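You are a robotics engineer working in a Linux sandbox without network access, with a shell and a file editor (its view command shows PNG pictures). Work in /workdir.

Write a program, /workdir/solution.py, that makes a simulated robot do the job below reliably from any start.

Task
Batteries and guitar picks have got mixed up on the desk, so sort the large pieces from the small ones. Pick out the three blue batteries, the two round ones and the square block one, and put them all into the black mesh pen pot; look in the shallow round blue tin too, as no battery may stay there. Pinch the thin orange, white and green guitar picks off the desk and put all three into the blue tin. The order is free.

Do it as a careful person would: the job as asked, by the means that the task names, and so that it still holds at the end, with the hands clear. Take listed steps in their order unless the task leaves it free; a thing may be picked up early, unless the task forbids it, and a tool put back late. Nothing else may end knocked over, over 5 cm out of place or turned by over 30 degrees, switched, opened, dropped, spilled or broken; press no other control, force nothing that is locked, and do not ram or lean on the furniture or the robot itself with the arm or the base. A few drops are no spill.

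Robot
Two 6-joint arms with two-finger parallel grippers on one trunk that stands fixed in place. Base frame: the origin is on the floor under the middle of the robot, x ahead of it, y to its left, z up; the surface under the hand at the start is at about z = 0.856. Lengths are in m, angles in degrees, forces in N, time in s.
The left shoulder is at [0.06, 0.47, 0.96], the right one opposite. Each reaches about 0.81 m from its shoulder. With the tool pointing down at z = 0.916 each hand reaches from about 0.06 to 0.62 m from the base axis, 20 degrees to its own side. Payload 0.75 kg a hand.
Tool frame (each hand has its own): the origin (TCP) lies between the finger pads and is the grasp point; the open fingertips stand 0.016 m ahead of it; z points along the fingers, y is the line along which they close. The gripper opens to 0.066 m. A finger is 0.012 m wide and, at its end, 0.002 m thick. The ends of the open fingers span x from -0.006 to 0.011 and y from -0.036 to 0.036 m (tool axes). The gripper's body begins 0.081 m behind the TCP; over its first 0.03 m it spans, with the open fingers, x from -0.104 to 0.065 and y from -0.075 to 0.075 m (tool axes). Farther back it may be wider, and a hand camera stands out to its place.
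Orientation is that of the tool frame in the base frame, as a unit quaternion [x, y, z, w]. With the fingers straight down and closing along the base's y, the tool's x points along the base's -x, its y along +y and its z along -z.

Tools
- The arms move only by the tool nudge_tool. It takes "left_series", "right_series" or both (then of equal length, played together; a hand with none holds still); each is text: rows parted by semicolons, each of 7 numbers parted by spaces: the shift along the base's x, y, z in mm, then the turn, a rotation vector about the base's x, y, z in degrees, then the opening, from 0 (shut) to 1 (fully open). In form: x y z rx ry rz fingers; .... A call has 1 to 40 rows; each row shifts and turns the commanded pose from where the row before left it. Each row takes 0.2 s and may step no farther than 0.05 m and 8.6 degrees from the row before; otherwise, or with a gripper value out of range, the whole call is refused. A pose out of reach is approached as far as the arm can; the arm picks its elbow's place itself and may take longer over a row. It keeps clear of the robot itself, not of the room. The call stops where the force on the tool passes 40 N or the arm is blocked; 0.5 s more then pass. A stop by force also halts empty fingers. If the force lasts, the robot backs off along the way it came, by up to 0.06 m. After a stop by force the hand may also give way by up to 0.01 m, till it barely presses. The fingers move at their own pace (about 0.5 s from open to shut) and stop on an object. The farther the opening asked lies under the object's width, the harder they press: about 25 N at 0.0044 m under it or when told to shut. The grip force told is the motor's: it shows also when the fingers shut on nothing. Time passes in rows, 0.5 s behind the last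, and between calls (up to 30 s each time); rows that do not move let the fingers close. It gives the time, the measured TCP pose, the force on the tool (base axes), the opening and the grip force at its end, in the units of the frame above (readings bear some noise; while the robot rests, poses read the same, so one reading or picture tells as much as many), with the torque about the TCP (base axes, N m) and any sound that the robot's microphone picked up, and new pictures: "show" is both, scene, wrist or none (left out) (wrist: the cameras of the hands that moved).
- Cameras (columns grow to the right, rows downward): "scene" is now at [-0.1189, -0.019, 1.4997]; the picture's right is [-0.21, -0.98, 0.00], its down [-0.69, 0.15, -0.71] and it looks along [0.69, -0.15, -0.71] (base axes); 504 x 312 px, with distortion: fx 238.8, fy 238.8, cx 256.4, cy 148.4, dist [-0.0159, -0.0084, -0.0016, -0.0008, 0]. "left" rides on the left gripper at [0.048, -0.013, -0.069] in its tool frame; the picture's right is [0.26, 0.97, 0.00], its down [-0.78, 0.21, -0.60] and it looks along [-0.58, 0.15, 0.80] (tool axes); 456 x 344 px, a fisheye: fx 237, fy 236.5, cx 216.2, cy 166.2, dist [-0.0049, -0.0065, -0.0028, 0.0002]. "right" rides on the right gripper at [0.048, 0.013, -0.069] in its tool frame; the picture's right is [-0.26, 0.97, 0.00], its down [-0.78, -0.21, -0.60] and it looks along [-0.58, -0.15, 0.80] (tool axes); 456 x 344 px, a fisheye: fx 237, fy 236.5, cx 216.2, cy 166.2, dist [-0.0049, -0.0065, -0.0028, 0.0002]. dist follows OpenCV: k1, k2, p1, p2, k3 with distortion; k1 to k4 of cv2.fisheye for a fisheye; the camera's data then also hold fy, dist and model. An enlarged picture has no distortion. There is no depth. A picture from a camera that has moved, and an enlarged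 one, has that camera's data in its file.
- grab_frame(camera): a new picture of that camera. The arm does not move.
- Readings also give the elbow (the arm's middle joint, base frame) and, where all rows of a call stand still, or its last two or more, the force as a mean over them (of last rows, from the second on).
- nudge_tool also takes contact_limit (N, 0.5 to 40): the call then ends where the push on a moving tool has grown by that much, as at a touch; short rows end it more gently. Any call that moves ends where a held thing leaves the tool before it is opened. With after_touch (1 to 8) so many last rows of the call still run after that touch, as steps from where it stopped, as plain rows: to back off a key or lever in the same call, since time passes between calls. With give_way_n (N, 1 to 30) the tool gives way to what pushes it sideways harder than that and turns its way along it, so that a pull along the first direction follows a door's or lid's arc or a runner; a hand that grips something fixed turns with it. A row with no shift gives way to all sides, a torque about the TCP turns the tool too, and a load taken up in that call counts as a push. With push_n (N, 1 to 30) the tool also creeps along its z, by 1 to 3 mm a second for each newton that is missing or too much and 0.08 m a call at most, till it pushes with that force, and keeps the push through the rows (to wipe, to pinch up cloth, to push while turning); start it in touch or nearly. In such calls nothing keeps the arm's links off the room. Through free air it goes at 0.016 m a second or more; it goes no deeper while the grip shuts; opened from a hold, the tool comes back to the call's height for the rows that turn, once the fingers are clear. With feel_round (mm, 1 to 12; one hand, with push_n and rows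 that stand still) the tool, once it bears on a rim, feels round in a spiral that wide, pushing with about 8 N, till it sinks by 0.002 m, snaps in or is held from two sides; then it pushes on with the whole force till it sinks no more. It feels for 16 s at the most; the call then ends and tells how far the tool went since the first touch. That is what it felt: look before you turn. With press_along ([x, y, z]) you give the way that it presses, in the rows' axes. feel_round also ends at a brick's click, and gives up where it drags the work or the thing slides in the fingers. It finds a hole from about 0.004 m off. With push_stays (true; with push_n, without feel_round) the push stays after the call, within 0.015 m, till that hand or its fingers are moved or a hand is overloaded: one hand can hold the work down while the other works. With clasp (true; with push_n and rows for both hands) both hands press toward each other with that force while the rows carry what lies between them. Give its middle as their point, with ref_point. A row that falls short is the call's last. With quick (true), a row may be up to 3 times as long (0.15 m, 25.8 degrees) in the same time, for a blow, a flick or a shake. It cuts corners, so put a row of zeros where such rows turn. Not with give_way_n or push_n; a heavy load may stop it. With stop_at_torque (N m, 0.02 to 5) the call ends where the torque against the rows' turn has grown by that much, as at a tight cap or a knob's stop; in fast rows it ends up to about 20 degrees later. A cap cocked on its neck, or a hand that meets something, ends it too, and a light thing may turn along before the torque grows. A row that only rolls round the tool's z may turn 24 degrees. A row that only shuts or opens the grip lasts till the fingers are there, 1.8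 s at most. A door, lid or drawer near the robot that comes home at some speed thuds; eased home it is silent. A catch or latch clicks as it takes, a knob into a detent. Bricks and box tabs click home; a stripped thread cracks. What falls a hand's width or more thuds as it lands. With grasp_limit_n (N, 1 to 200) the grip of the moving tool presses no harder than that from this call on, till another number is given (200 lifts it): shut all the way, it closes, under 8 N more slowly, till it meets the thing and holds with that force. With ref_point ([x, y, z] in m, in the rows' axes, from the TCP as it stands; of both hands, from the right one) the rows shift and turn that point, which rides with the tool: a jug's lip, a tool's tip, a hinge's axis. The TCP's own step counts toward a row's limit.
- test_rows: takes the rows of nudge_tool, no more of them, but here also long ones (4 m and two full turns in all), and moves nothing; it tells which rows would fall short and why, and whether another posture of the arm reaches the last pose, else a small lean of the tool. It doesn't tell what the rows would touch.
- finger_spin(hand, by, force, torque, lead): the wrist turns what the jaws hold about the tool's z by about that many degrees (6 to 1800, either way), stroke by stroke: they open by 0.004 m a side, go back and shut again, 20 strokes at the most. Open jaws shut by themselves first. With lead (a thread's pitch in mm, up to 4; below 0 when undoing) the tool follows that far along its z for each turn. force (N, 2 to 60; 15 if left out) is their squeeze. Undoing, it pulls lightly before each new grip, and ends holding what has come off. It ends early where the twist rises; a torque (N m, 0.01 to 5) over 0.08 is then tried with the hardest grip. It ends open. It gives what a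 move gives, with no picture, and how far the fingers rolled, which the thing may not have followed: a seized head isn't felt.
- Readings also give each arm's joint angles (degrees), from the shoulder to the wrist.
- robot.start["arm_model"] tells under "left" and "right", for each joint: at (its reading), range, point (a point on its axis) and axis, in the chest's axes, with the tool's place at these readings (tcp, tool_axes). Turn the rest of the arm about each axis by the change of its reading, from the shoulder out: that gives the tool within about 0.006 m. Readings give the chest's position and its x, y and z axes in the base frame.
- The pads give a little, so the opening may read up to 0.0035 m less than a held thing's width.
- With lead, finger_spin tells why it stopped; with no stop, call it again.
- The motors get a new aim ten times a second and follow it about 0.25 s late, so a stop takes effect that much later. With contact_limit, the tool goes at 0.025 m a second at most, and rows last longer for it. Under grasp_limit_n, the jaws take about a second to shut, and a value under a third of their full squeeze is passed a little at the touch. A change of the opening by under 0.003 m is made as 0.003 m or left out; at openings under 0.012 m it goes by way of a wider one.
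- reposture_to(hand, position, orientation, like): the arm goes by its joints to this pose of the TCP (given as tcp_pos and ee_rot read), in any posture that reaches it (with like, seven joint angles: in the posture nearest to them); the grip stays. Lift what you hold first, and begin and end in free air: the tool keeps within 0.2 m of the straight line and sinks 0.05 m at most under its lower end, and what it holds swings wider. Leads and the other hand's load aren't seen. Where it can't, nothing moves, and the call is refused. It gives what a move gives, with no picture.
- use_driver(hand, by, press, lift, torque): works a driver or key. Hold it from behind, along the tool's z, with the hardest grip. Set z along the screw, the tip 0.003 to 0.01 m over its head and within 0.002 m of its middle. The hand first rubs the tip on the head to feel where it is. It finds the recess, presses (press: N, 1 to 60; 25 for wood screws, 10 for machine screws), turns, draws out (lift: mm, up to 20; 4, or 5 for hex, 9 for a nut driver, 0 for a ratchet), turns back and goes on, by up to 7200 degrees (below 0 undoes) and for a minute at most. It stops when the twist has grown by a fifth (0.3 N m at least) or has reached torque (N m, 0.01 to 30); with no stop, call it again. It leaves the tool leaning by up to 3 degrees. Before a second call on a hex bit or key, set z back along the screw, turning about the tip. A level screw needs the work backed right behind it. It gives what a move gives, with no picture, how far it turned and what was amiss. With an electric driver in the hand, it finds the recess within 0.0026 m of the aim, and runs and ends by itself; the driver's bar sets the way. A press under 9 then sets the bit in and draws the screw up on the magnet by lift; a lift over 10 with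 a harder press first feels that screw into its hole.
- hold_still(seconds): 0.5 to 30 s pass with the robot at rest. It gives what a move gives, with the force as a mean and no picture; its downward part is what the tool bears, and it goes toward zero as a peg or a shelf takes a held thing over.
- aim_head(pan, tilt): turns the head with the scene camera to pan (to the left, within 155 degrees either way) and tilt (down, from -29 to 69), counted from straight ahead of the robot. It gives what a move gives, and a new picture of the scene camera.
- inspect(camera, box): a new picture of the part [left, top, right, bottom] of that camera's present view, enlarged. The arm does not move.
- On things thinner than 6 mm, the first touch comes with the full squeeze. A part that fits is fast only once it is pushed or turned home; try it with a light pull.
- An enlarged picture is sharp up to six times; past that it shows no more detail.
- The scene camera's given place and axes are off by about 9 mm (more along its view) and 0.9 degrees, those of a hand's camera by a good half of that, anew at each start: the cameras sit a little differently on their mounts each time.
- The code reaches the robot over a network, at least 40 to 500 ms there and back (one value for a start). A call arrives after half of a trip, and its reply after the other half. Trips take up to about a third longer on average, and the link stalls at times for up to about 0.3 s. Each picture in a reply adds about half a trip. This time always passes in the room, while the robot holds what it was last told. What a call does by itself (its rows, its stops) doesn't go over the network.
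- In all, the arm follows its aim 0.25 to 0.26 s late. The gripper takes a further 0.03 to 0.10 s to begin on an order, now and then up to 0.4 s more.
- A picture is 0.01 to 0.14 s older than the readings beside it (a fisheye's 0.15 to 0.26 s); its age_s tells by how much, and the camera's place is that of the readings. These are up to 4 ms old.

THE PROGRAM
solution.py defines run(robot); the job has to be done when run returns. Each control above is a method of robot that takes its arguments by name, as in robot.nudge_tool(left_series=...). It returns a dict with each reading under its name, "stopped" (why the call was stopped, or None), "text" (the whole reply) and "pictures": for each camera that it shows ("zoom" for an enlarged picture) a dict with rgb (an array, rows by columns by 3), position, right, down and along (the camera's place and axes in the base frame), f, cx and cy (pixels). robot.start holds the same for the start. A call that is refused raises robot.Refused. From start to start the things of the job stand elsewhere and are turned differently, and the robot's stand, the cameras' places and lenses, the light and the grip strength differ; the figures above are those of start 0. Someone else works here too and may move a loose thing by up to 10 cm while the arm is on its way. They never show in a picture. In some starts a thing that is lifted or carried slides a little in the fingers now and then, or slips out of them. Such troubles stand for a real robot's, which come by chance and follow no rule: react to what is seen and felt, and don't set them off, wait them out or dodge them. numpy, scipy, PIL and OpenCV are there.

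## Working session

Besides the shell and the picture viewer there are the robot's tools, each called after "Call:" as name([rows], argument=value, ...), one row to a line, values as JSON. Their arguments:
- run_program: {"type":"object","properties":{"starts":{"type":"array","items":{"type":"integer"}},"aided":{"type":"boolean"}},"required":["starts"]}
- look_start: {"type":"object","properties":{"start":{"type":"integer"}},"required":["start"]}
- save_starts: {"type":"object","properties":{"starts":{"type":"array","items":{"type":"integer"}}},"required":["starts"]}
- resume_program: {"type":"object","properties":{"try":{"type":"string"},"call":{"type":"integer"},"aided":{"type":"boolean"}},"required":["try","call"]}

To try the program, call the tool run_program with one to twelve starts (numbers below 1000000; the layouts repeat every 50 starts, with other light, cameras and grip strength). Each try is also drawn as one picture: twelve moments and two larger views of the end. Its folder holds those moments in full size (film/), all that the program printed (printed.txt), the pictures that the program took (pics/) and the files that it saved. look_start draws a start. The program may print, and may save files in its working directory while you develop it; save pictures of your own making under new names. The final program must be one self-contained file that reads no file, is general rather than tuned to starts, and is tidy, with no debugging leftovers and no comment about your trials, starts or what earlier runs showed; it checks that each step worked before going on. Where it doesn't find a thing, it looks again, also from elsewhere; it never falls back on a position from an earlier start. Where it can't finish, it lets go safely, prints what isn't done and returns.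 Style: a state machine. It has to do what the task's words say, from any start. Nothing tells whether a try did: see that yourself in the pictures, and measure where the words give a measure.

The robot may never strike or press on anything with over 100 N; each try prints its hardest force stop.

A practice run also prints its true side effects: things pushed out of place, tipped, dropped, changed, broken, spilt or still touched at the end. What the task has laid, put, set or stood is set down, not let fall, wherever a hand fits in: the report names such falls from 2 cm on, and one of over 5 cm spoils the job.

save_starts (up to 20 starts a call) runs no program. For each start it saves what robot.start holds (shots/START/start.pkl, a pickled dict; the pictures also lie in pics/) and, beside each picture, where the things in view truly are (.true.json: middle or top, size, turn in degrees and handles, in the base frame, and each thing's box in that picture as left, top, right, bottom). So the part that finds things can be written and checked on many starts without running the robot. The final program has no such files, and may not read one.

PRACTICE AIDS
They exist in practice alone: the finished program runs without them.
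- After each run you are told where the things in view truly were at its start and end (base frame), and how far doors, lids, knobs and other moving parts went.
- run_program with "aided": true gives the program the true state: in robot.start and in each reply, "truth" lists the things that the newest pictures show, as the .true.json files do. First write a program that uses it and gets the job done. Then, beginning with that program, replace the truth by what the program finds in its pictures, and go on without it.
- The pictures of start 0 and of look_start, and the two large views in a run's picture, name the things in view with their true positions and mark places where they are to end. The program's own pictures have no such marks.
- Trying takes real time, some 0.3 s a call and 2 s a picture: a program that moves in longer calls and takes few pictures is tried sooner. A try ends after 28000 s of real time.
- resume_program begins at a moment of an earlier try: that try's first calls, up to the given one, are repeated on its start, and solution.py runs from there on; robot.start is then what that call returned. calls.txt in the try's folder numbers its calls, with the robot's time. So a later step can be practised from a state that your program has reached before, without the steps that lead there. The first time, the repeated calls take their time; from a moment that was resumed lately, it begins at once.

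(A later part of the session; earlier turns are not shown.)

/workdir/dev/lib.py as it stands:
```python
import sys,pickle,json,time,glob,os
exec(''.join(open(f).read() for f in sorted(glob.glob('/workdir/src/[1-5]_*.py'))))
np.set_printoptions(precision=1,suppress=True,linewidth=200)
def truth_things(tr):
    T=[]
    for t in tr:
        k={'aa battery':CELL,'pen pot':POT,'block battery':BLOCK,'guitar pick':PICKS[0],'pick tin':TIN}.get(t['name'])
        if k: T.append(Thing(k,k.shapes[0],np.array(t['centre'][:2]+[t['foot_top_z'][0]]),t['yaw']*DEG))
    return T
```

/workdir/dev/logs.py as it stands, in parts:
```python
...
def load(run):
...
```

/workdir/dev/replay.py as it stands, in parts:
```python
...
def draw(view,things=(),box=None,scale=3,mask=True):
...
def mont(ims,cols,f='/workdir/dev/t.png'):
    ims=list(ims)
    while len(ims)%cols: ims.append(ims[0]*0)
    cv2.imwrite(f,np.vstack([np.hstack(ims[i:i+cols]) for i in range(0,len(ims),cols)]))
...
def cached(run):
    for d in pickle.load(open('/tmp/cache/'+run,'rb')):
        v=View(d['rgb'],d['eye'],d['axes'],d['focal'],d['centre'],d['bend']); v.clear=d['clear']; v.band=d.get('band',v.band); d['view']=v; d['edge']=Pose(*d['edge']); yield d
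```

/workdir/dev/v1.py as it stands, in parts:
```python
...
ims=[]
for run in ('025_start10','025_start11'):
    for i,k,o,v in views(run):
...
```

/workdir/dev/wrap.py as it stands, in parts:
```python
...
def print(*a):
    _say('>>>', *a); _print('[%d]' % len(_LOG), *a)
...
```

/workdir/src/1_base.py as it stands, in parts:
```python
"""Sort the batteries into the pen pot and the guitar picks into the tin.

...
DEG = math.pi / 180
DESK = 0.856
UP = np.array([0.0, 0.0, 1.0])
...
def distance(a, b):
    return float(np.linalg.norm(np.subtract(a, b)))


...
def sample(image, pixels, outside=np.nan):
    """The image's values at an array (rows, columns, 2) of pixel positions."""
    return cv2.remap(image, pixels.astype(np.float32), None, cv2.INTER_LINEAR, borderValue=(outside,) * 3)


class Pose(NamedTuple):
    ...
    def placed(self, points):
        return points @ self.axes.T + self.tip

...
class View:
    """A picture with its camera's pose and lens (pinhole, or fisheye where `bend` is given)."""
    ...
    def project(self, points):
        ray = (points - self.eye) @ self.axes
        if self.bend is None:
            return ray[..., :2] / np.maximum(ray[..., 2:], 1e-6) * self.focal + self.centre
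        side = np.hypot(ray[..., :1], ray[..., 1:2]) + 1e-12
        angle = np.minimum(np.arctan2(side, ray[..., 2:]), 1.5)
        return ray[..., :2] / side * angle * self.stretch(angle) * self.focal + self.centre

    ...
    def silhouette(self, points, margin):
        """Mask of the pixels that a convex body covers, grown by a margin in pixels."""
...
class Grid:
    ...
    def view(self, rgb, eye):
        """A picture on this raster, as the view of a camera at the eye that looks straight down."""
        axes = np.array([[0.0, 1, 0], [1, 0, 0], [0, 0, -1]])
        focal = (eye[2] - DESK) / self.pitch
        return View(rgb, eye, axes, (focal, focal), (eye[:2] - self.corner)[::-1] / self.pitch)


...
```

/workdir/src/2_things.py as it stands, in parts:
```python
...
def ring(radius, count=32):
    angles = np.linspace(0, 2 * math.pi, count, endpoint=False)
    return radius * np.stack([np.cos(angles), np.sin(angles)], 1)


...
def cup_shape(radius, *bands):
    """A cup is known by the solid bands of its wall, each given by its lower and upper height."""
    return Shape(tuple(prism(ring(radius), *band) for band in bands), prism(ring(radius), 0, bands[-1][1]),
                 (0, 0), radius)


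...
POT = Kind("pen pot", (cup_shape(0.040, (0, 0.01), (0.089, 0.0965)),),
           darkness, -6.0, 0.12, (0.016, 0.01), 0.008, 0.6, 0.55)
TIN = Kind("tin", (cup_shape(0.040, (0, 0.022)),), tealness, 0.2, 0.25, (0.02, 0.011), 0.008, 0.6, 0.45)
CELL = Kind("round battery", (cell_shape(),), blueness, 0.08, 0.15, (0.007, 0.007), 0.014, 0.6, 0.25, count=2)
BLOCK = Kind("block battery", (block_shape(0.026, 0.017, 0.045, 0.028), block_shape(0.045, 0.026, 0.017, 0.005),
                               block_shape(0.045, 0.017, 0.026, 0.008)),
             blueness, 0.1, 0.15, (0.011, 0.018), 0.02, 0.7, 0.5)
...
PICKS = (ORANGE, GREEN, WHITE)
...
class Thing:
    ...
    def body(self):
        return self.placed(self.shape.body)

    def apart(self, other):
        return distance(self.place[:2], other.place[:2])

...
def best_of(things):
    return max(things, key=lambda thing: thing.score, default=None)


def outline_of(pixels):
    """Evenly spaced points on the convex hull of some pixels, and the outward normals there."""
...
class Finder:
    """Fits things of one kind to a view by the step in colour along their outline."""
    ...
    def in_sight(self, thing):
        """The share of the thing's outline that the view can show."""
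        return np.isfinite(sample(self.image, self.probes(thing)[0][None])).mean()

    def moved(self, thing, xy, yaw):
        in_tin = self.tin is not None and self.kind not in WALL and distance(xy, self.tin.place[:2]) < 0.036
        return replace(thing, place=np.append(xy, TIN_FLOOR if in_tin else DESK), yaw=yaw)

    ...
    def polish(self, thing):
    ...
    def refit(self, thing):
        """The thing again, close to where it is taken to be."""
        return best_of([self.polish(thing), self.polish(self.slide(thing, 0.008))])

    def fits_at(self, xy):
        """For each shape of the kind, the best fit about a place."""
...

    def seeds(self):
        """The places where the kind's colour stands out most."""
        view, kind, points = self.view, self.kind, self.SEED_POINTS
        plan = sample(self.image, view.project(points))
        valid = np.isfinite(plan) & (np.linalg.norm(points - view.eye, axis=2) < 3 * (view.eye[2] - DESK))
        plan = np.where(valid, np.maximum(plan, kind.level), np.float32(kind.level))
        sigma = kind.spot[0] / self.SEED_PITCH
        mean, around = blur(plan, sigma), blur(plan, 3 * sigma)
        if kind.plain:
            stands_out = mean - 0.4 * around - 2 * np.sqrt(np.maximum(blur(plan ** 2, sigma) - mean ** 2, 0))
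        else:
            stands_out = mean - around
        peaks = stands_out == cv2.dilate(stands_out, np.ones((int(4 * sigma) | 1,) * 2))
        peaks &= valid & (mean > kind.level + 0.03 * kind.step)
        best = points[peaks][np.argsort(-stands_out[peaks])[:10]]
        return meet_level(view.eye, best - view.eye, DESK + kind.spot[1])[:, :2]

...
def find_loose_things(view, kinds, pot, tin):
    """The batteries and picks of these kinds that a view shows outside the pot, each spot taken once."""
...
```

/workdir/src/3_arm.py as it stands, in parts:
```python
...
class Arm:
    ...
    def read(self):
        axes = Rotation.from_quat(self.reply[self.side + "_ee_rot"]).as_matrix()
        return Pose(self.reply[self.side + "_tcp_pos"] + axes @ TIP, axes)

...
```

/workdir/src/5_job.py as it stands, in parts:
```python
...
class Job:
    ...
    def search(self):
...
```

```bash
cd /workdir && cat > dev/potdata.py <<'EOF'
exec(open('/workdir/dev/replay.py').read())
def potdata(runs=None):
    for run in runs or sorted(os.listdir('/tmp/cache')):
        D=list(cached(run)); d=[d for d in D if d['kind']=='map'][1]; v=d['view']
        tr={t['name']:np.array(t['centre']) for t in d['truth'] if 'centre' in t}
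        tin=best_of(Finder(v,TIN).search()); off=(tin.place-tr['pick tin'])*(1,1,0)
        c=tr['pen pot']
        for e in D:
            if e['call']<d['call']: continue
            for t in e['truth']:
                if t['name']=='pen pot': c=np.array(t['centre'])
            p=c+off; p[2]=DESK
            yield run,e,Thing(POT,POT.shapes[0],p)
EOF
cat > dev/v2.py <<'EOF'
exec(open('/workdir/dev/potdata.py').read())
ims=[];n=0
for run,e,pot in potdata(['025_start10','025_start11','025_start4']):
    v=e['view']
    if e['kind']=='map' or not e['fix']: continue
    F=Finder(v,POT)
    if F.in_sight(pot)>0.4:
        n+=1
        if n%5==0:
            f=F.refit(pot); im=draw(v,scale=1); cv2.putText(im,'%s %d %.2f'%(run[4:],e['call'],f.score),(5,20),0,0.6,(0,255,255),2); ims.append(im)
print(n,len(ims)); mont(ims[:16],4)
EOF
python dev/v2.py
```

```text
101 20
```

View /workdir/dev/t.png

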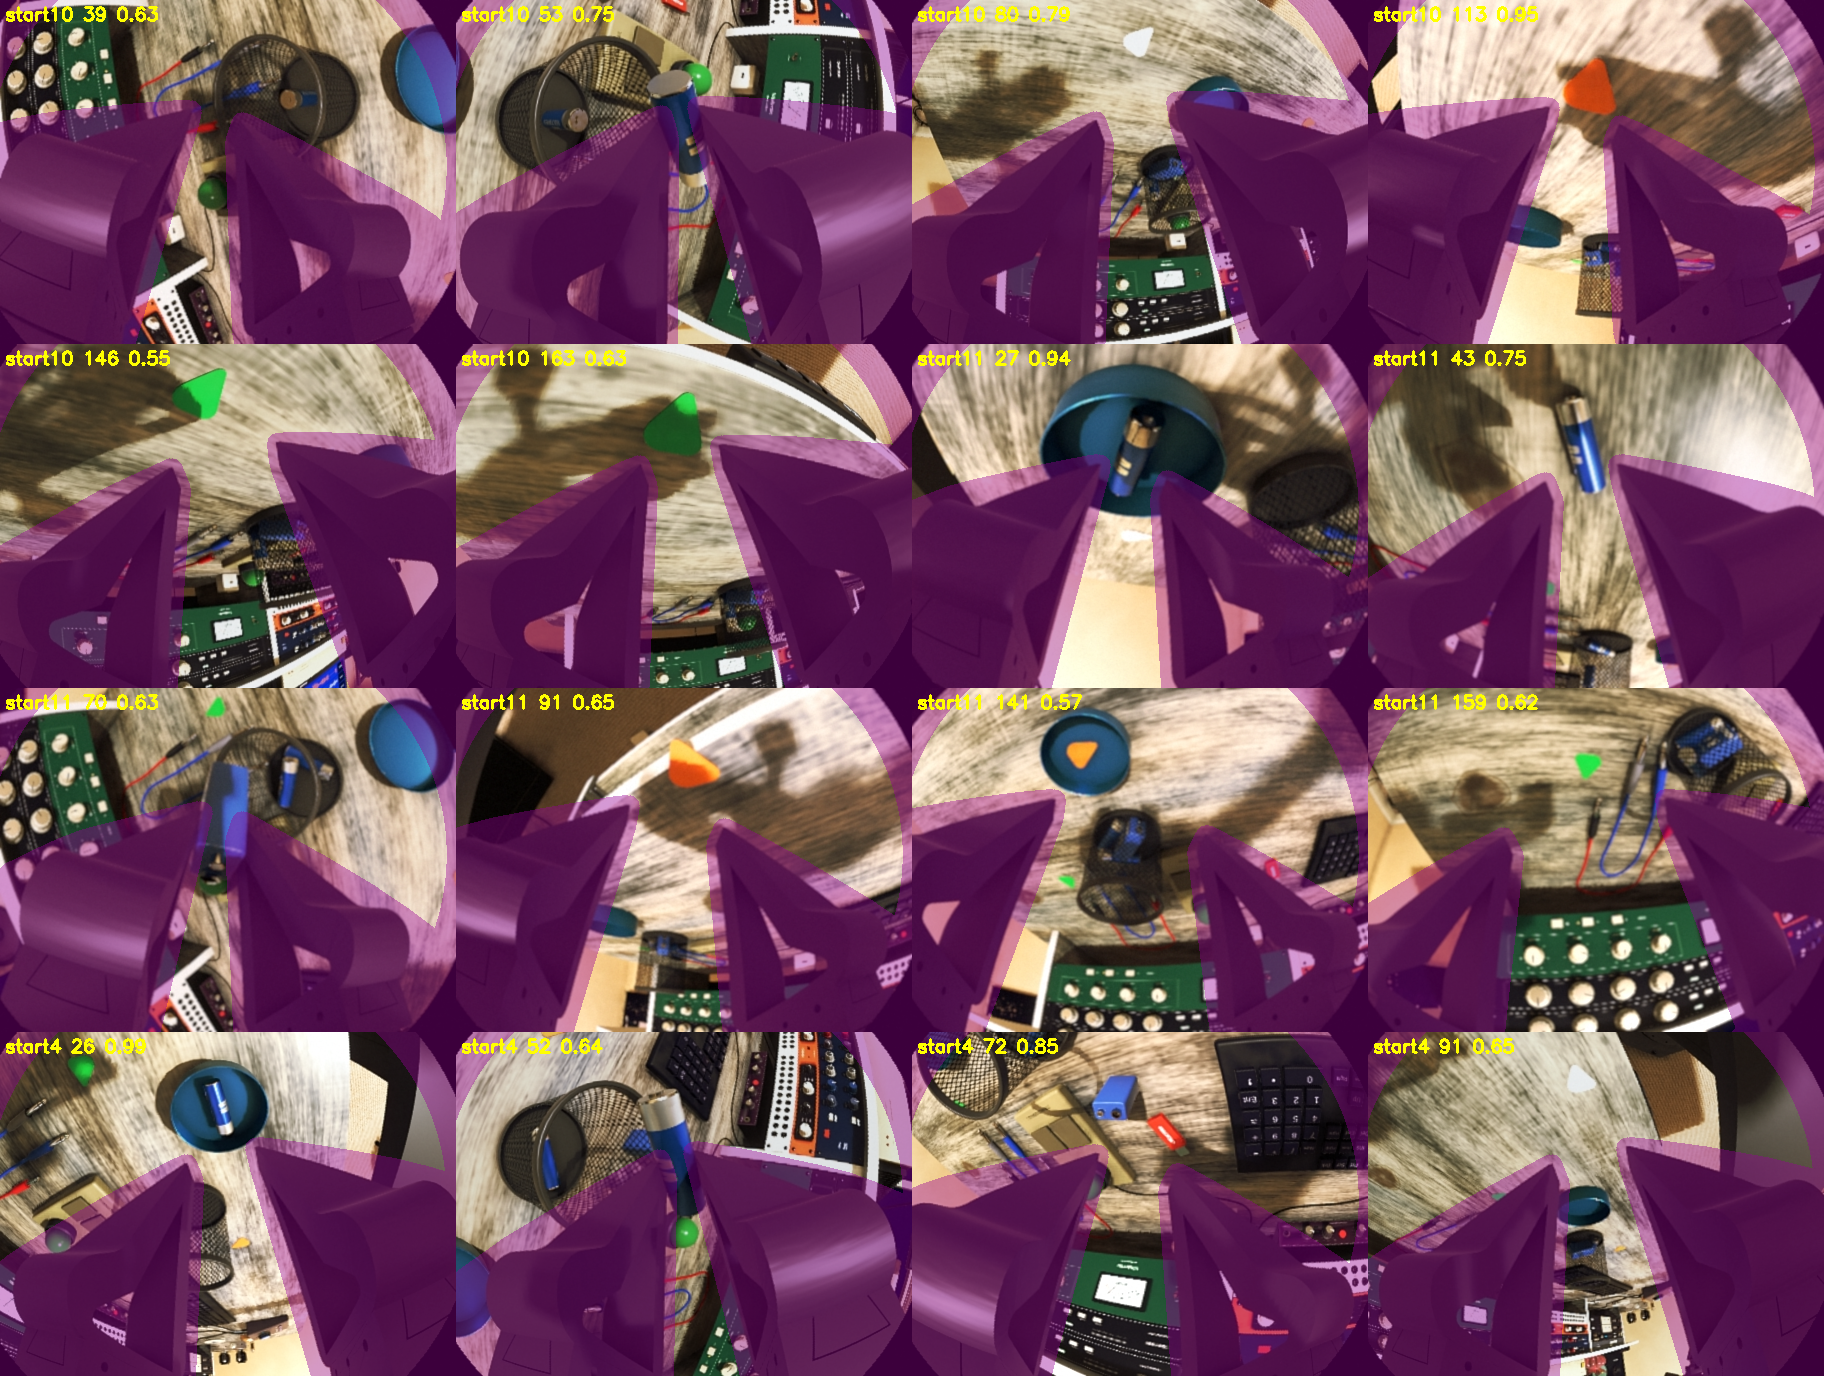

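```bash
cd /workdir && cat > dev/r5.py <<'EOF'
exec(open('/workdir/dev/potdata.py').read())
DATA=[(run,e,pot) for run,e,pot in potdata() if e['kind']=='map' or e['fix']]
pickle.dump([(run,{k:v for k,v in e.items() if k not in('view','edge','truth')},pot.place) for run,e,pot in DATA if e['kind']=='map' or Finder(e['view'],POT).in_sight(pot)>0.25],open('/tmp/potdata.pkl','wb'))
EOF
time python dev/r5.py; ls -la /tmp/potdata.pkl
cat > dev/r6.py <<'EOF'
exec(open('/workdir/dev/replay.py').read())
DATA=[]
for run,d,place in pickle.load(open('/tmp/potdata.pkl','rb')):
    v=View(d['rgb'],d['eye'],d['axes'],d['focal'],d['centre'],d['bend']); v.clear=d['clear']; v.band=d['band']; DATA.append((run,d['call'],d['kind'],v,place))
if __name__=='__main__':
    print(len(DATA),sum(k=='map' for _,_,k,_,_ in DATA))
    for run,call,k,v,place in DATA:
        if k!='map': continue
        F=Finder(v,POT); p=F.refit(Thing(POT,POT.shapes[0],place))
        c=[]
        for r,z,a in ((0.04,0.005,np.linspace(2.2,4.1,20)),(0.04,0.093,np.linspace(2.4,3.9,20)),(0.0375,0.093,np.linspace(-.8,.8,20))):
            pts=p.place+np.stack([r*np.cos(a),r*np.sin(a),z+0*a],1); s=sample(v.rgb,v.project(pts)[None])[0]; c.append((np.median(s,0).round(),s.std(0).round().max()))
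        tin=best_of(Finder(v,TIN).search()); a=np.linspace(2.2,4.1,20)
        t=np.median(sample(v.rgb,v.project(tin.place+np.stack([.04*np.cos(a),.04*np.sin(a),0.008+0*a],1))[None])[0],0).round()
        if call<30: print(run,call,'%.2f'%p.score,' '.join('%s/%d'%x for x in c),'tin',t,'desk',np.median(v.rgb[100:400,100:800].reshape(-1,3),0))
EOF
python dev/r6.py
```

```text
-rw-r--r-- 1 agent agent 426688052 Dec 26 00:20 /tmp/potdata.pkl
real	0m6.910s
user	0m4.379s
sys	0m1.967s
Traceback (most recent call last):
  File "/workdir/dev/r6.py", line 4, in <module>
    v=View(d['rgb'],d['eye'],d['axes'],d['focal'],d['centre'],d['bend']); v.clear=d['clear']; v.band=d['band']; DATA.append((run,d['call'],d['kind'],v,place))
                                                                                                     ~^^^^^^^^
KeyError: 'band'
```

```bash
cd /workdir && sed -i "s/ v.band=d\['band'\];//" dev/r6.py && free -g | head -2 && python dev/r6.py
```

```text
               total        used        free      shared  buff/cache   available
Mem:               3           0           2           0           1           3
440 51
009_start4 0 0.90 [56. 49. 40.]/4 [56. 50. 40.]/4 [56. 48. 38.]/5 tin [30. 63. 71.] desk [164. 146. 112.]
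009_start4 0 0.90 [56. 49. 40.]/4 [56. 50. 40.]/4 [56. 48. 38.]/5 tin [30. 63. 71.] desk [164. 146. 112.]
009_start5 0 0.79 [50. 45. 37.]/4 [57. 50. 39.]/3 [58. 50. 37.]/5 tin [32. 67. 78.] desk [179. 163. 126.]
009_start5 0 0.79 [50. 45. 37.]/4 [57. 50. 39.]/3 [58. 50. 37.]/5 tin [32. 67. 78.] desk [179. 163. 126.]
009_start6 0 0.79 [61. 55. 46.]/4 [69. 61. 49.]/3 [70. 61. 48.]/9 tin [39. 80. 95.] desk [205. 188. 153.]
009_start6 0 0.79 [61. 55. 46.]/4 [69. 61. 49.]/3 [70. 61. 48.]/9 tin [39. 80. 95.] desk [205. 188. 153.]
009_start7 0 0.90 [54. 47. 38.]/5 [55. 49. 40.]/3 [69. 62. 49.]/23 tin [29. 63. 71.] desk [157. 145. 114.]
009_start7 0 0.90 [54. 47. 38.]/5 [55. 49. 40.]/3 [69. 62. 49.]/23 tin [29. 63. 71.] desk [157. 145. 114.]
023_start0 23 0.78 [44. 38. 32.]/3 [48. 42. 34.]/2 [48. 42. 33.]/4 tin [28. 60. 65.] desk [155. 137.  98.]
023_start1 22 0.90 [41. 36. 30.]/3 [46. 40. 33.]/2 [45. 39. 32.]/2 tin [25. 54. 54.] desk [143. 126.  88.]
023_start2 23 0.85 [58. 47. 37.]/4 [64. 52. 39.]/2 [63. 51. 39.]/3 tin [33. 64. 70.] desk [197. 166. 128.]
023_start3 23 0.80 [48. 42. 36.]/3 [53. 46. 38.]/3 [51. 42. 35.]/6 tin [30. 62. 70.] desk [160. 139. 108.]
024_start1 22 0.90 [41. 36. 30.]/2 [46. 41. 33.]/2 [45. 39. 32.]/2 tin [25. 54. 55.] desk [143. 126.  88.]
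024_start10 23 0.81 [44. 39. 34.]/5 [50. 45. 37.]/3 [52. 44. 35.]/5 tin [30. 63. 70.] desk [165. 146. 109.]
024_start2 25 0.86 [57. 47. 37.]/4 [64. 52. 38.]/2 [63. 52. 39.]/3 tin [33. 64. 71.] desk [197. 165. 128.]
025_start10 23 0.81 [45. 40. 34.]/4 [50. 44. 37.]/3 [51. 44. 35.]/4 tin [31. 63. 72.] desk [166. 146. 109.]
025_start11 23 0.65 [43. 39. 32.]/2 [44. 40. 32.]/2 [62. 53. 43.]/24 tin [26. 57. 64.] desk [146. 133. 103.]
025_start2 23 0.87 [58. 48. 38.]/4 [64. 51. 37.]/2 [63. 52. 39.]/3 tin [33. 64. 70.] desk [197. 165. 128.]
025_start4 25 0.89 [54. 47. 39.]/4 [52. 46. 39.]/4 [56. 46. 36.]/7 tin [30. 63. 70.] desk [160. 142. 109.]
025_start5 23 0.80 [51. 46. 37.]/5 [58. 51. 40.]/3 [58. 51. 38.]/7 tin [30. 62. 70.] desk [180. 164. 126.]
025_start6 25 0.81 [63. 57. 47.]/4 [69. 62. 50.]/3 [69. 61. 47.]/7 tin [37. 76. 87.] desk [209. 191. 155.]
```

```bash
cd /workdir && cat > dev/r7.py <<'EOF'
import sys
__name__='x'
exec(open('/workdir/dev/r6.py').read())
def dk_sum(r,g,b): return -np.log(cv2.morphologyEx(r+g+b,cv2.MORPH_CLOSE,np.ones((3,3)))+40)
def dk_max(r,g,b): return -np.log(cv2.morphologyEx(np.maximum(r,b)+2*np.maximum(b-r,0),cv2.MORPH_CLOSE,np.ones((3,3)))*2.6+40)
def dk_raw(r,g,b): return -np.log((np.maximum(r,b)+2*np.maximum(b-r,0))*2.6+40)
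class F2(Finder):
    sil=True
    def probes(self, thing):
        p,scale=Finder.probes(self,thing)
        if self.sil:
            hull=cv2.convexHull(self.view.project(thing.body()).astype(np.float32))
            p=p.reshape(3,-1,2); keep=[cv2.pointPolygonTest(hull,tuple(map(float,q)),False)<0 for q in p[2]]
            p=p[:,keep].reshape(-1,2)
        return p,scale
def mk(col,step,scales,level=-6.0,plain=False):
    return replace(POT,shapes=tuple(cup_shape(0.040*s,(0,0.01),(0.089*s,0.0965*s)) for s in scales),colour=col,step=step,level=level,plain=plain)
def ev(K,sil,hand=True,every=1):
    F2.sil=sil; M=[];H=[];W=[]
    for n,(run,call,k,v,place) in enumerate(DATA):
        if k=='map':
            if n and DATA[n-1][0]==run and DATA[n-1][1]==call: continue
            F=F2(v,K); S=F.seeds(); fits=[f for xy in S for f in F.fits_at(xy)]
            t=best_of(f for f in fits if distance(f.place,place)<0.01); w=best_of(f for f in fits if distance(f.place,place)>0.02)
            M.append((0 if t is None else t.score,w.score,run[4:]+':%d'%call,w.place[:2]*1000))
        elif hand and n%4==0:
            F=F2(v,K,shaded=True); pot=Thing(K,K.shapes[len(K.shapes)//2],place)
            if F.in_sight(pot)<0.4: continue
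            t=F.refit(pot); w=max(F.refit(replace(pot,place=place+np.append(o,0))).score for o in np.concatenate([ring(0.03,4),ring(0.06,4)]))
            H.append((t.score,w,t.apart(pot)*1000))
    a=np.array([m[:2] for m in M]); print(' map true',np.sort(a[:,0])[[0,1,2,len(a)//2]].round(2).tolist(),'wrong',np.sort(a[:,1])[[len(a)//2,-3,-2,-1]].round(2).tolist(),'margin',np.sort(a[:,0]-a[:,1])[:3].round(2).tolist(), [(m[2],m[3].round().tolist()) for m in sorted(M,key=lambda m:m[0]-m[1])[:2]])
    if H: H=np.array(H); print(' hand',len(H),'true',np.percentile(H[:,0],[0,5,25,50]).round(2).tolist(),'wrong',np.percentile(H[:,1],[50,75,95,100]).round(2).tolist(),'off',np.percentile(H[:,2],[50,95]))
if len(sys.argv)>1: exec(sys.argv[1])
EOF
time python dev/r7.py "ev(POT,False); ev(POT,True)" & python dev/r7.py "ev(mk(dk_max,0.25,(1,)),True); ev(mk(dk_raw,0.25,(1,)),True)" > /tmp/o2; wait; cat /tmp/o2
```

```text
 map true [0.0, 0.0, 0.57, 0.79] wrong [0.46, 0.52, 0.53, 0.56] margin [-0.53, -0.52, 0.14] [('start10:189', [544.0, -459.0]), ('start10:158', [544.0, -459.0])]
 hand 79 true [-0.05, 0.27, 0.54, 0.72] wrong [0.42, 0.55, 0.87, 0.97] off [ 2.7 20.3]
 map true [0.0, 0.0, 0.0, 0.91] wrong [0.59, 0.69, 0.74, 0.82] margin [-0.65, -0.64, -0.58] [('start10:189', [562.0, -470.0]), ('start10:158', [562.0, -470.0])]
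 hand 84 true [0.15, 0.47, 0.77, 0.89] wrong [0.6, 0.85, 0.99, 1.0] off [2.5 6.6]
 map true [0.0, 0.0, 0.0, 0.8] wrong [0.47, 0.56, 0.57, 0.58] margin [-0.58, -0.56, -0.56] [('start10:189', [554.0, -467.0]), ('start10:158', [554.0, -467.0])]
 hand 84 true [0.29, 0.48, 0.69, 0.83] wrong [0.48, 0.74, 0.96, 1.0] off [2.3 8. ]
 map true [0.0, 0.0, 0.0, 0.8] wrong [0.5, 0.59, 0.59, 0.6] margin [-0.6, -0.59, -0.5] [('start10:189', [554.0, -467.0]), ('start5:179', [547.0, -477.0])]
 hand 84 true [0.17, 0.45, 0.69, 0.83] wrong [0.47, 0.76, 0.96, 0.99] off [2.3 8.2]
real	1m33.831s
user	1m32.492s
sys	0m0.890s
```

```bash
cd /workdir && cat > dev/r7.py <<'EOF'
import sys
__name__='x'
exec(open('/workdir/dev/r6.py').read())
def close(x,n=3): return cv2.morphologyEx(x,cv2.MORPH_CLOSE,np.ones((n,n)))
def dk_sum(r,g,b): return -np.log(close(r+g+b)+40)
def dk_red(r,g,b): return -np.log(close(r)*2.7+40)
def dk_red5(r,g,b): return -np.log(close(r,5)*2.7+40)
def dk_raw(r,g,b): return -np.log(r*2.7+40)
class F2(Finder):
    inner=False; wide=1
    def probes(self, thing):
        outlines = [outline_of(self.view.project(thing.placed(face))) for face in thing.shape.faces]
        if self.inner:
            f=thing.shape.faces[1]; f=f*(0.935,0.935,1)
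            a,b=[cv2.convexHull(self.view.project(thing.placed(f[k::2])).astype(np.float32)) for k in (0,1)]
            area,h=cv2.intersectConvexConvex(a,b)
            if area>4:
                e,o=outline_of(h[:,0]); outlines.append((e,-o))
        edge, outward = np.concatenate(outlines, axis=1)
        depth = self.view.eye - thing.place
        scale = self.view.focal[0] / (depth[2] if self.view.bend is None else np.linalg.norm(depth))
        outward *= max(1.4, 0.0012 * scale)
        return np.concatenate([edge - 2.5 * outward, edge - outward, edge + self.wide*outward]), scale
def mk(col,step,scales=(1,),level=-6.0,plain=False):
    return replace(POT,shapes=tuple(cup_shape(0.040*s,(0,0.01),(0.089*s,0.0965*s)) for s in scales),colour=col,step=step,level=level,plain=plain)
def ev(K,inner=False,wide=1,maps=True):
    F2.inner=inner; F2.wide=wide; M=[];H=[];W=[]; last=None
    for n,(run,call,k,v,place) in enumerate(DATA):
        if k=='map':
            if last==(run,call) or not maps: continue
            last=(run,call)
            F=F2(v,K); S=F.seeds(); fits=[f for xy in S for f in F.fits_at(xy)]
            t=best_of(f for f in fits if distance(f.place,place)<0.01); w=best_of(f for f in fits if distance(f.place,place)>0.02 and abs(f.place[1])<0.4)
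            M.append((0 if t is None else t.score,w.score,run[4:]+':%d'%call,w.place[:2]*1000))
        elif distance(v.eye[:2],place[:2])<0.13 and v.eye[2]>DESK+0.15 and run[:3] in('025','024'):
            F=F2(v,K,shaded=True); pot=Thing(K,K.shapes[len(K.shapes)//2],place)
            if F.in_sight(pot)<0.25: continue
            t=F.refit(pot); w=max(F.refit(replace(pot,place=place+np.append(o,0))).score for o in np.concatenate([ring(0.025,4),ring(0.06,4)]))
            H.append((t.score,w,t.apart(pot)*1000))
    print(K.colour.__name__,K.step,len(K.shapes),inner,wide)
    if M: a=np.array([m[:2] for m in M]); print(' map true',np.sort(a[:,0])[[0,1,2,len(a)//2]].round(2).tolist(),'wrong',np.sort(a[:,1])[[len(a)//2,-3,-2,-1]].round(2).tolist(),'margin',np.sort(a[:,0]-a[:,1])[:3].round(2).tolist(), [(m[2],m[3].round().tolist()) for m in sorted(M,key=lambda m:m[0]-m[1])[:2]])
    if H: H=np.array(H); print(' hand',len(H),'true',np.percentile(H[:,0],[0,5,25,50]).round(2).tolist(),'wrong',np.percentile(H[:,1],[50,75,95,100]).round(2).tolist(),'off',np.percentile(H[:,2],[50,95]))
if len(sys.argv)>1: exec(sys.argv[1])
EOF
time python dev/r7.py "ev(POT,maps=False); ev(mk(dk_red,0.12)); ev(mk(dk_red,0.12),True)" & python dev/r7.py "ev(mk(dk_red,0.12),True,2.5); ev(mk(dk_red,0.2),False,2.5)" > /tmp/o2; wait; cat /tmp/o2
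```

```text
darkness 0.12 1 False 1
 hand 71 true [0.36, 0.55, 0.65, 0.72] wrong [0.33, 0.37, 0.46, 0.51] off [2.2 5.3]
dk_red 0.12 1 False 1
 map true [0.0, 0.0, 0.0, 0.8] wrong [0.51, 0.56, 0.56, 0.6] margin [-0.56, -0.54, -0.47] [('start0:23', [444.0, 11.0]), ('start11:224', [724.0, 105.0])]
 hand 71 true [0.41, 0.57, 0.66, 0.74] wrong [0.33, 0.37, 0.42, 0.51] off [2.1 5.3]
dk_red 0.12 1 True 1
 map true [0.0, 0.0, 0.0, 0.69] wrong [0.4, 0.43, 0.44, 0.44] margin [-0.42, -0.42, -0.38] [('start11:224', [724.0, 105.0]), ('start0:23', [709.0, 112.0])]
 hand 71 true [0.34, 0.47, 0.52, 0.6] wrong [0.27, 0.3, 0.36, 0.4] off [2.1 5.7]
dk_red 0.12 1 True 2.5
 map true [0.0, 0.0, 0.0, 0.69] wrong [0.47, 0.51, 0.51, 0.52] margin [-0.48, -0.47, -0.44] [('start0:23', [709.0, 116.0]), ('start11:224', [723.0, 104.0])]
 hand 71 true [0.31, 0.49, 0.57, 0.63] wrong [0.32, 0.37, 0.42, 0.51] off [2.7 6.2]
dk_red 0.2 1 False 2.5
 map true [0.0, 0.0, 0.0, 0.8] wrong [0.51, 0.55, 0.55, 0.57] margin [-0.53, -0.52, -0.51] [('start11:224', [724.0, 107.0]), ('start0:23', [709.0, 116.0])]
 hand 71 true [0.46, 0.53, 0.68, 0.76] wrong [0.34, 0.38, 0.47, 0.87] off [2.3 5.2]
real	1m41.009s
user	1m38.834s
sys	0m1.705s
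```

```bash
cd /workdir && python - <<'EOF'
s=open('dev/r7.py').read()
s=s.replace("def mk(col","""    def seeds(self):
        view,points=self.view,self.SEED_POINTS
        r=np.hypot(*np.mgrid[-26:27,-26:27])*self.SEED_PITCH-self.kind.shapes[0].radius
        a,b=np.exp(-((r+0.0015)/0.002)**2),np.exp(-((r-0.006)/0.003)**2)
        k=a/a.sum()-b/b.sum()
        tot=sum(cv2.filter2D(np.nan_to_num(sample(self.image,view.project(points+UP*f[:,2].mean())),nan=self.kind.level),-1,k) for f in self.kind.shapes[0].faces)
        peaks=tot==cv2.dilate(tot,np.ones((11,11)))
        o=np.argsort(-tot[peaks])[:10]; self.vals=tot[peaks][o]
        return points[peaks][o][:,:2]
    def fits_at(self,xy):
        return [self.refit(self.moved(Thing(self.kind,s,None),xy,0)) for s in self.kind.shapes]
def mk(col""")
s=s.replace("M.append((0 if","i=np.argmin(np.linalg.norm(S-place[:2],axis=1)); W.append((i,F.vals[i],np.delete(F.vals,i).max(),distance(S[i],place[:2])));M.append((0 if")
s=s.replace("    if M: a=","    if W: W=np.array(W); print(' seeds rank',W[:,0].max(),'val',np.sort(W[:,1])[:3].round(2).tolist(),'other',np.sort(W[:,2])[-3:].round(2).tolist(),'off',(W[:,3].max()*1000).round())\n    if M: a=")
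open('dev/r7.py','w').write(s)
EOF
time python dev/r7.py "ev(POT); ev(mk(dk_red,0.12)); ev(mk(dk_red,0.12),True)" & python dev/r7.py "ev(mk(dk_red,0.12,(.975,1,1.025))); ev(mk(dk_red,0.2),False,2.5); ev(mk(dk_sum,0.12,(.975,1,1.025)),True); " > /tmp/o2; wait; cat /tmp/o2
```

```text
darkness 0.12 1 False 1
 seeds rank 2.0 val [0.62, 0.63, 0.66] other [0.83, 0.83, 0.83] off 10.0
 map true [0.57, 0.6, 0.6, 0.79] wrong [0.47, 0.55, 0.56, 0.59] margin [0.06, 0.08, 0.12] [('start11:23', [449.0, 0.0]), ('start11:140', [452.0, 1.0])]
 hand 71 true [0.36, 0.55, 0.65, 0.72] wrong [0.33, 0.37, 0.46, 0.51] off [2.2 5.3]
dk_red 0.12 1 False 1
 seeds rank 2.0 val [0.73, 0.74, 0.76] other [1.17, 1.17, 1.18] off 10.0
 map true [0.59, 0.62, 0.62, 0.8] wrong [0.5, 0.56, 0.56, 0.6] margin [0.06, 0.08, 0.11] [('start11:23', [449.0, 0.0]), ('start11:140', [362.0, -0.0])]
 hand 71 true [0.41, 0.57, 0.66, 0.74] wrong [0.33, 0.37, 0.42, 0.51] off [2.1 5.3]
dk_red 0.12 1 True 1
 seeds rank 2.0 val [0.73, 0.74, 0.76] other [1.17, 1.17, 1.18] off 10.0
 map true [0.46, 0.46, 0.47, 0.68] wrong [0.35, 0.4, 0.4, 0.41] margin [0.08, 0.08, 0.09] [('start11:224', [691.0, 301.0]), ('start11:140', [691.0, 301.0])]
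 hand 71 true [0.34, 0.47, 0.52, 0.6] wrong [0.27, 0.3, 0.36, 0.4] off [2.1 5.7]
dk_red 0.12 3 False 1
 seeds rank 7.0 val [0.45, 0.45, 0.56] other [1.21, 1.22, 1.22] off 10.0
 map true [0.65, 0.73, 0.74, 0.81] wrong [0.52, 0.58, 0.58, 0.6] margin [0.12, 0.2, 0.21] [('start6:180', [432.0, 46.0]), ('start11:140', [363.0, 0.0])]
 hand 71 true [0.41, 0.57, 0.66, 0.74] wrong [0.33, 0.37, 0.42, 0.51] off [2.1 5.3]
dk_red 0.2 1 False 2.5
 seeds rank 2.0 val [0.73, 0.74, 0.76] other [1.17, 1.17, 1.18] off 10.0
 map true [0.71, 0.72, 0.74, 0.8] wrong [0.5, 0.53, 0.54, 0.57] margin [0.19, 0.2, 0.2] [('start6:180', [434.0, 46.0]), ('start1:207', [438.0, -68.0])]
 hand 71 true [0.46, 0.53, 0.68, 0.76] wrong [0.34, 0.38, 0.47, 0.87] off [2.3 5.2]
dk_sum 0.12 3 True 1
 seeds rank 8.0 val [0.4, 0.4, 0.48] other [0.82, 0.82, 0.83] off 10.0
 map true [0.63, 0.66, 0.68, 0.74] wrong [0.35, 0.42, 0.44, 0.44] margin [0.2, 0.28, 0.28] [('start6:180', [671.0, 339.0]), ('start5:179', [673.0, 339.0])]
 hand 71 true [0.34, 0.48, 0.53, 0.6] wrong [0.27, 0.3, 0.35, 0.44] off [2.1 5.5]
real	0m51.836s
user	0m50.382s
sys	0m1.233s
```

```bash
cd /workdir && cat > dev/sc.py <<'EOF'
exec(open('/workdir/dev/replay.py').read())
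for run in sorted(os.listdir('/tmp/cache')):
    d=[d for d in cached(run) if d['kind']=='map'][1]; v=d['view']
    tr={}
    for t in d['truth']:
        if 'centre' in t: tr[(t['name'],round(t['centre'][0],2),round(t['centre'][1],2))]=t
    tin=best_of(Finder(v,TIN).search())
    tt=[np.array(t['centre'][:2]) for t in tr.values() if t['name']=='pick tin'][0]
    pp=[np.array(t['centre'][:2]) for t in tr.values() if t['name']=='pen pot'][0]
    pot=Thing(POT,POT.shapes[0],np.append(pp-tt+tin.place[:2],DESK))
    A=[tin.place[:2]];B=[tt]
    for th in find_loose_things(v,(BLOCK,*PICKS),pot,tin):
        c=min((np.array(t['centre'][:2]) for t in tr.values() if t['name'] in('guitar pick','block battery')),key=lambda c:distance(c-tt,th.place[:2]-tin.place[:2]))
        A.append(th.place[:2]);B.append(c)
    A=np.array(A)@(1,1j);B=np.array(B)@(1,1j); A-=A.mean();B-=B.mean(); z=(A*B.conj()).sum()/(abs(B)**2).sum()
    F=Finder(v,TIN); ss=np.arange(0.95,1.051,0.005)
    sc=np.array([F.polish(replace(tin,shape=cup_shape(0.04*s,(0,0.022*s)))).score for s in ss]); w=np.maximum(sc-sc.max()+0.04,0)
    F=Finder(v,POT); sp=np.array([F.refit(replace(pot,shape=cup_shape(0.04*s,(0,0.01),(0.089*s,0.0965*s)))).score for s in ss]); wp=np.maximum(sp-sp.max()+0.08,0)
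    print(run,'scale %.3f rot %.1f res %.1f'%(abs(z),np.angle(z)/DEG,abs(A-z*B).max()*1000),'tin %.3f'%(ss@w/w.sum()),'pot %.3f (%.2f)'%(ss@wp/wp.sum(),sp.max()),'eye z %.3f'%v.eye[2])
EOF
python dev/sc.py
```

```text
009_start4 scale 1.002 rot 0.3 res 3.8 tin 1.003 pot 1.016 (0.93) eye z 1.500
009_start5 scale 1.000 rot 0.2 res 3.2 tin 0.997 pot 1.023 (0.87) eye z 1.500
009_start6 scale 1.008 rot 0.4 res 2.9 tin 1.004 pot 1.026 (0.85) eye z 1.500
009_start7 scale 1.019 rot -1.2 res 1.3 tin 1.003 pot 1.029 (0.97) eye z 1.500
023_start0 scale 0.995 rot -0.1 res 2.4 tin 0.992 pot 1.008 (0.81) eye z 1.500
023_start1 scale 0.989 rot -0.3 res 3.2 tin 0.977 pot 0.997 (0.90) eye z 1.500
023_start2 scale 0.992 rot 0.4 res 2.5 tin 0.981 pot 1.008 (0.88) eye z 1.500
023_start3 scale 1.011 rot 1.2 res 1.3 tin 0.995 pot 1.014 (0.83) eye z 1.500
024_start1 scale 0.988 rot -0.3 res 3.2 tin 0.977 pot 0.997 (0.90) eye z 1.500
024_start10 scale 0.990 rot 1.2 res 2.0 tin 0.983 pot 1.005 (0.84) eye z 1.500
024_start2 scale 0.990 rot 0.5 res 2.4 tin 0.979 pot 1.005 (0.88) eye z 1.500
025_start10 scale 0.991 rot 1.2 res 1.9 tin 0.984 pot 1.004 (0.82) eye z 1.500
025_start11 scale 1.019 rot 0.2 res 1.9 tin 1.013 pot 1.040 (0.86) eye z 1.500
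025_start2 scale 0.991 rot 0.4 res 2.4 tin 0.980 pot 1.005 (0.88) eye z 1.500
025_start4 scale 1.009 rot -0.1 res 3.3 tin 1.007 pot 1.022 (0.93) eye z 1.500
025_start5 scale 0.992 rot 0.2 res 2.6 tin 0.985 pot 1.015 (0.84) eye z 1.500
025_start6 scale 0.995 rot 0.1 res 3.0 tin 0.993 pot 1.016 (0.83) eye z 1.500
```

```bash
cd /workdir && python - <<'EOF'
s=open('dev/r7.py').read()
s=s.replace("cup_shape(0.040*s,(0,0.01),(0.089*s,0.0965*s))","cup_shape(0.0404*s,(0,0.01),(0.0905*s,0.0982*s))")
s=s.replace("F=F2(v,K); S=F.seeds();","F=F2(v,K); F.image[v.silhouette(best_of(Finder(v,TIN).search()).body(),1)]=np.nan; S=F.seeds();")
s=s.replace("K.shapes[len(K.shapes)//2],place)","best,place)").replace("M.append((0 if","best=t.shape;M.append((0 if")
open('dev/r7.py','w').write(s)
EOF
S="(1,.985,1.015)"
time python dev/r7.py "ev(mk(dk_red,0.12,$S)); ev(mk(dk_sum,0.12,$S));ev(mk(dk_red,0.12,$S),True)" & python dev/r7.py "ev(mk(dk_red,0.2,$S)); ev(mk(dk_red,0.07,$S)); ev(mk(dk_red5,0.12,$S)); " > /tmp/o2; wait; cat /tmp/o2
```

```text
dk_red 0.12 3 False 1
 seeds rank 0.0 val [0.75, 0.75, 0.8] other [0.54, 0.54, 0.55] off 10.0
 map true [0.65, 0.76, 0.76, 0.82] wrong [0.5, 0.6, 0.6, 0.62] margin [0.19, 0.2, 0.23] [('start6:180', [669.0, 339.0]), ('start11:23', [447.0, -2.0])]
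 hand 71 true [0.5, 0.53, 0.66, 0.78] wrong [0.32, 0.37, 0.46, 0.52] off [2.4 5.7]
dk_sum 0.12 3 False 1
 seeds rank 0.0 val [0.64, 0.64, 0.71] other [0.53, 0.53, 0.54] off 10.0
 map true [0.66, 0.74, 0.74, 0.82] wrong [0.5, 0.61, 0.62, 0.62] margin [0.21, 0.22, 0.22] [('start11:23', [447.0, -2.0]), ('start2:151', [587.0, -1.0])]
 hand 71 true [0.47, 0.54, 0.67, 0.77] wrong [0.33, 0.38, 0.48, 0.78] off [2.3 5.5]
dk_red 0.12 3 True 1
 seeds rank 0.0 val [0.75, 0.75, 0.8] other [0.54, 0.54, 0.55] off 10.0
 map true [0.56, 0.64, 0.65, 0.73] wrong [0.39, 0.47, 0.48, 0.48] margin [0.16, 0.17, 0.21] [('start6:180', [671.0, 339.0]), ('start11:140', [680.0, 296.0])]
 hand 71 true [0.26, 0.43, 0.55, 0.62] wrong [0.27, 0.3, 0.36, 0.41] off [2.3 5.4]
dk_red 0.2 3 False 1
 seeds rank 0.0 val [0.75, 0.75, 0.8] other [0.54, 0.54, 0.55] off 10.0
 map true [0.6, 0.7, 0.7, 0.76] wrong [0.42, 0.5, 0.5, 0.51] margin [0.21, 0.25, 0.25] [('start6:180', [669.0, 340.0]), ('start11:23', [447.0, -3.0])]
 hand 71 true [0.38, 0.52, 0.62, 0.72] wrong [0.27, 0.31, 0.41, 0.67] off [2.  5.3]
dk_red 0.07 3 False 1
 seeds rank 0.0 val [0.75, 0.75, 0.8] other [0.54, 0.54, 0.55] off 10.0
 map true [0.68, 0.79, 0.81, 0.86] wrong [0.57, 0.68, 0.69, 0.69] margin [0.08, 0.17, 0.18] [('start6:180', [432.0, 41.0]), ('start0:23', [440.0, 8.0])]
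 hand 71 true [0.5, 0.56, 0.69, 0.79] wrong [0.37, 0.43, 0.52, 0.6] off [2.3 5. ]
dk_red5 0.12 3 False 1
 seeds rank 0.0 val [0.74, 0.74, 0.79] other [0.57, 0.58, 0.58] off 8.0
 map true [0.65, 0.76, 0.79, 0.83] wrong [0.51, 0.59, 0.6, 0.6] margin [0.12, 0.22, 0.25] [('start6:180', [432.0, 41.0]), ('start11:140', [456.0, -1.0])]
 hand 71 true [0.42, 0.54, 0.65, 0.75] wrong [0.33, 0.36, 0.54, 0.86] off [2.2 5.5]
real	1m54.566s
user	1m52.498s
sys	0m1.555s
```

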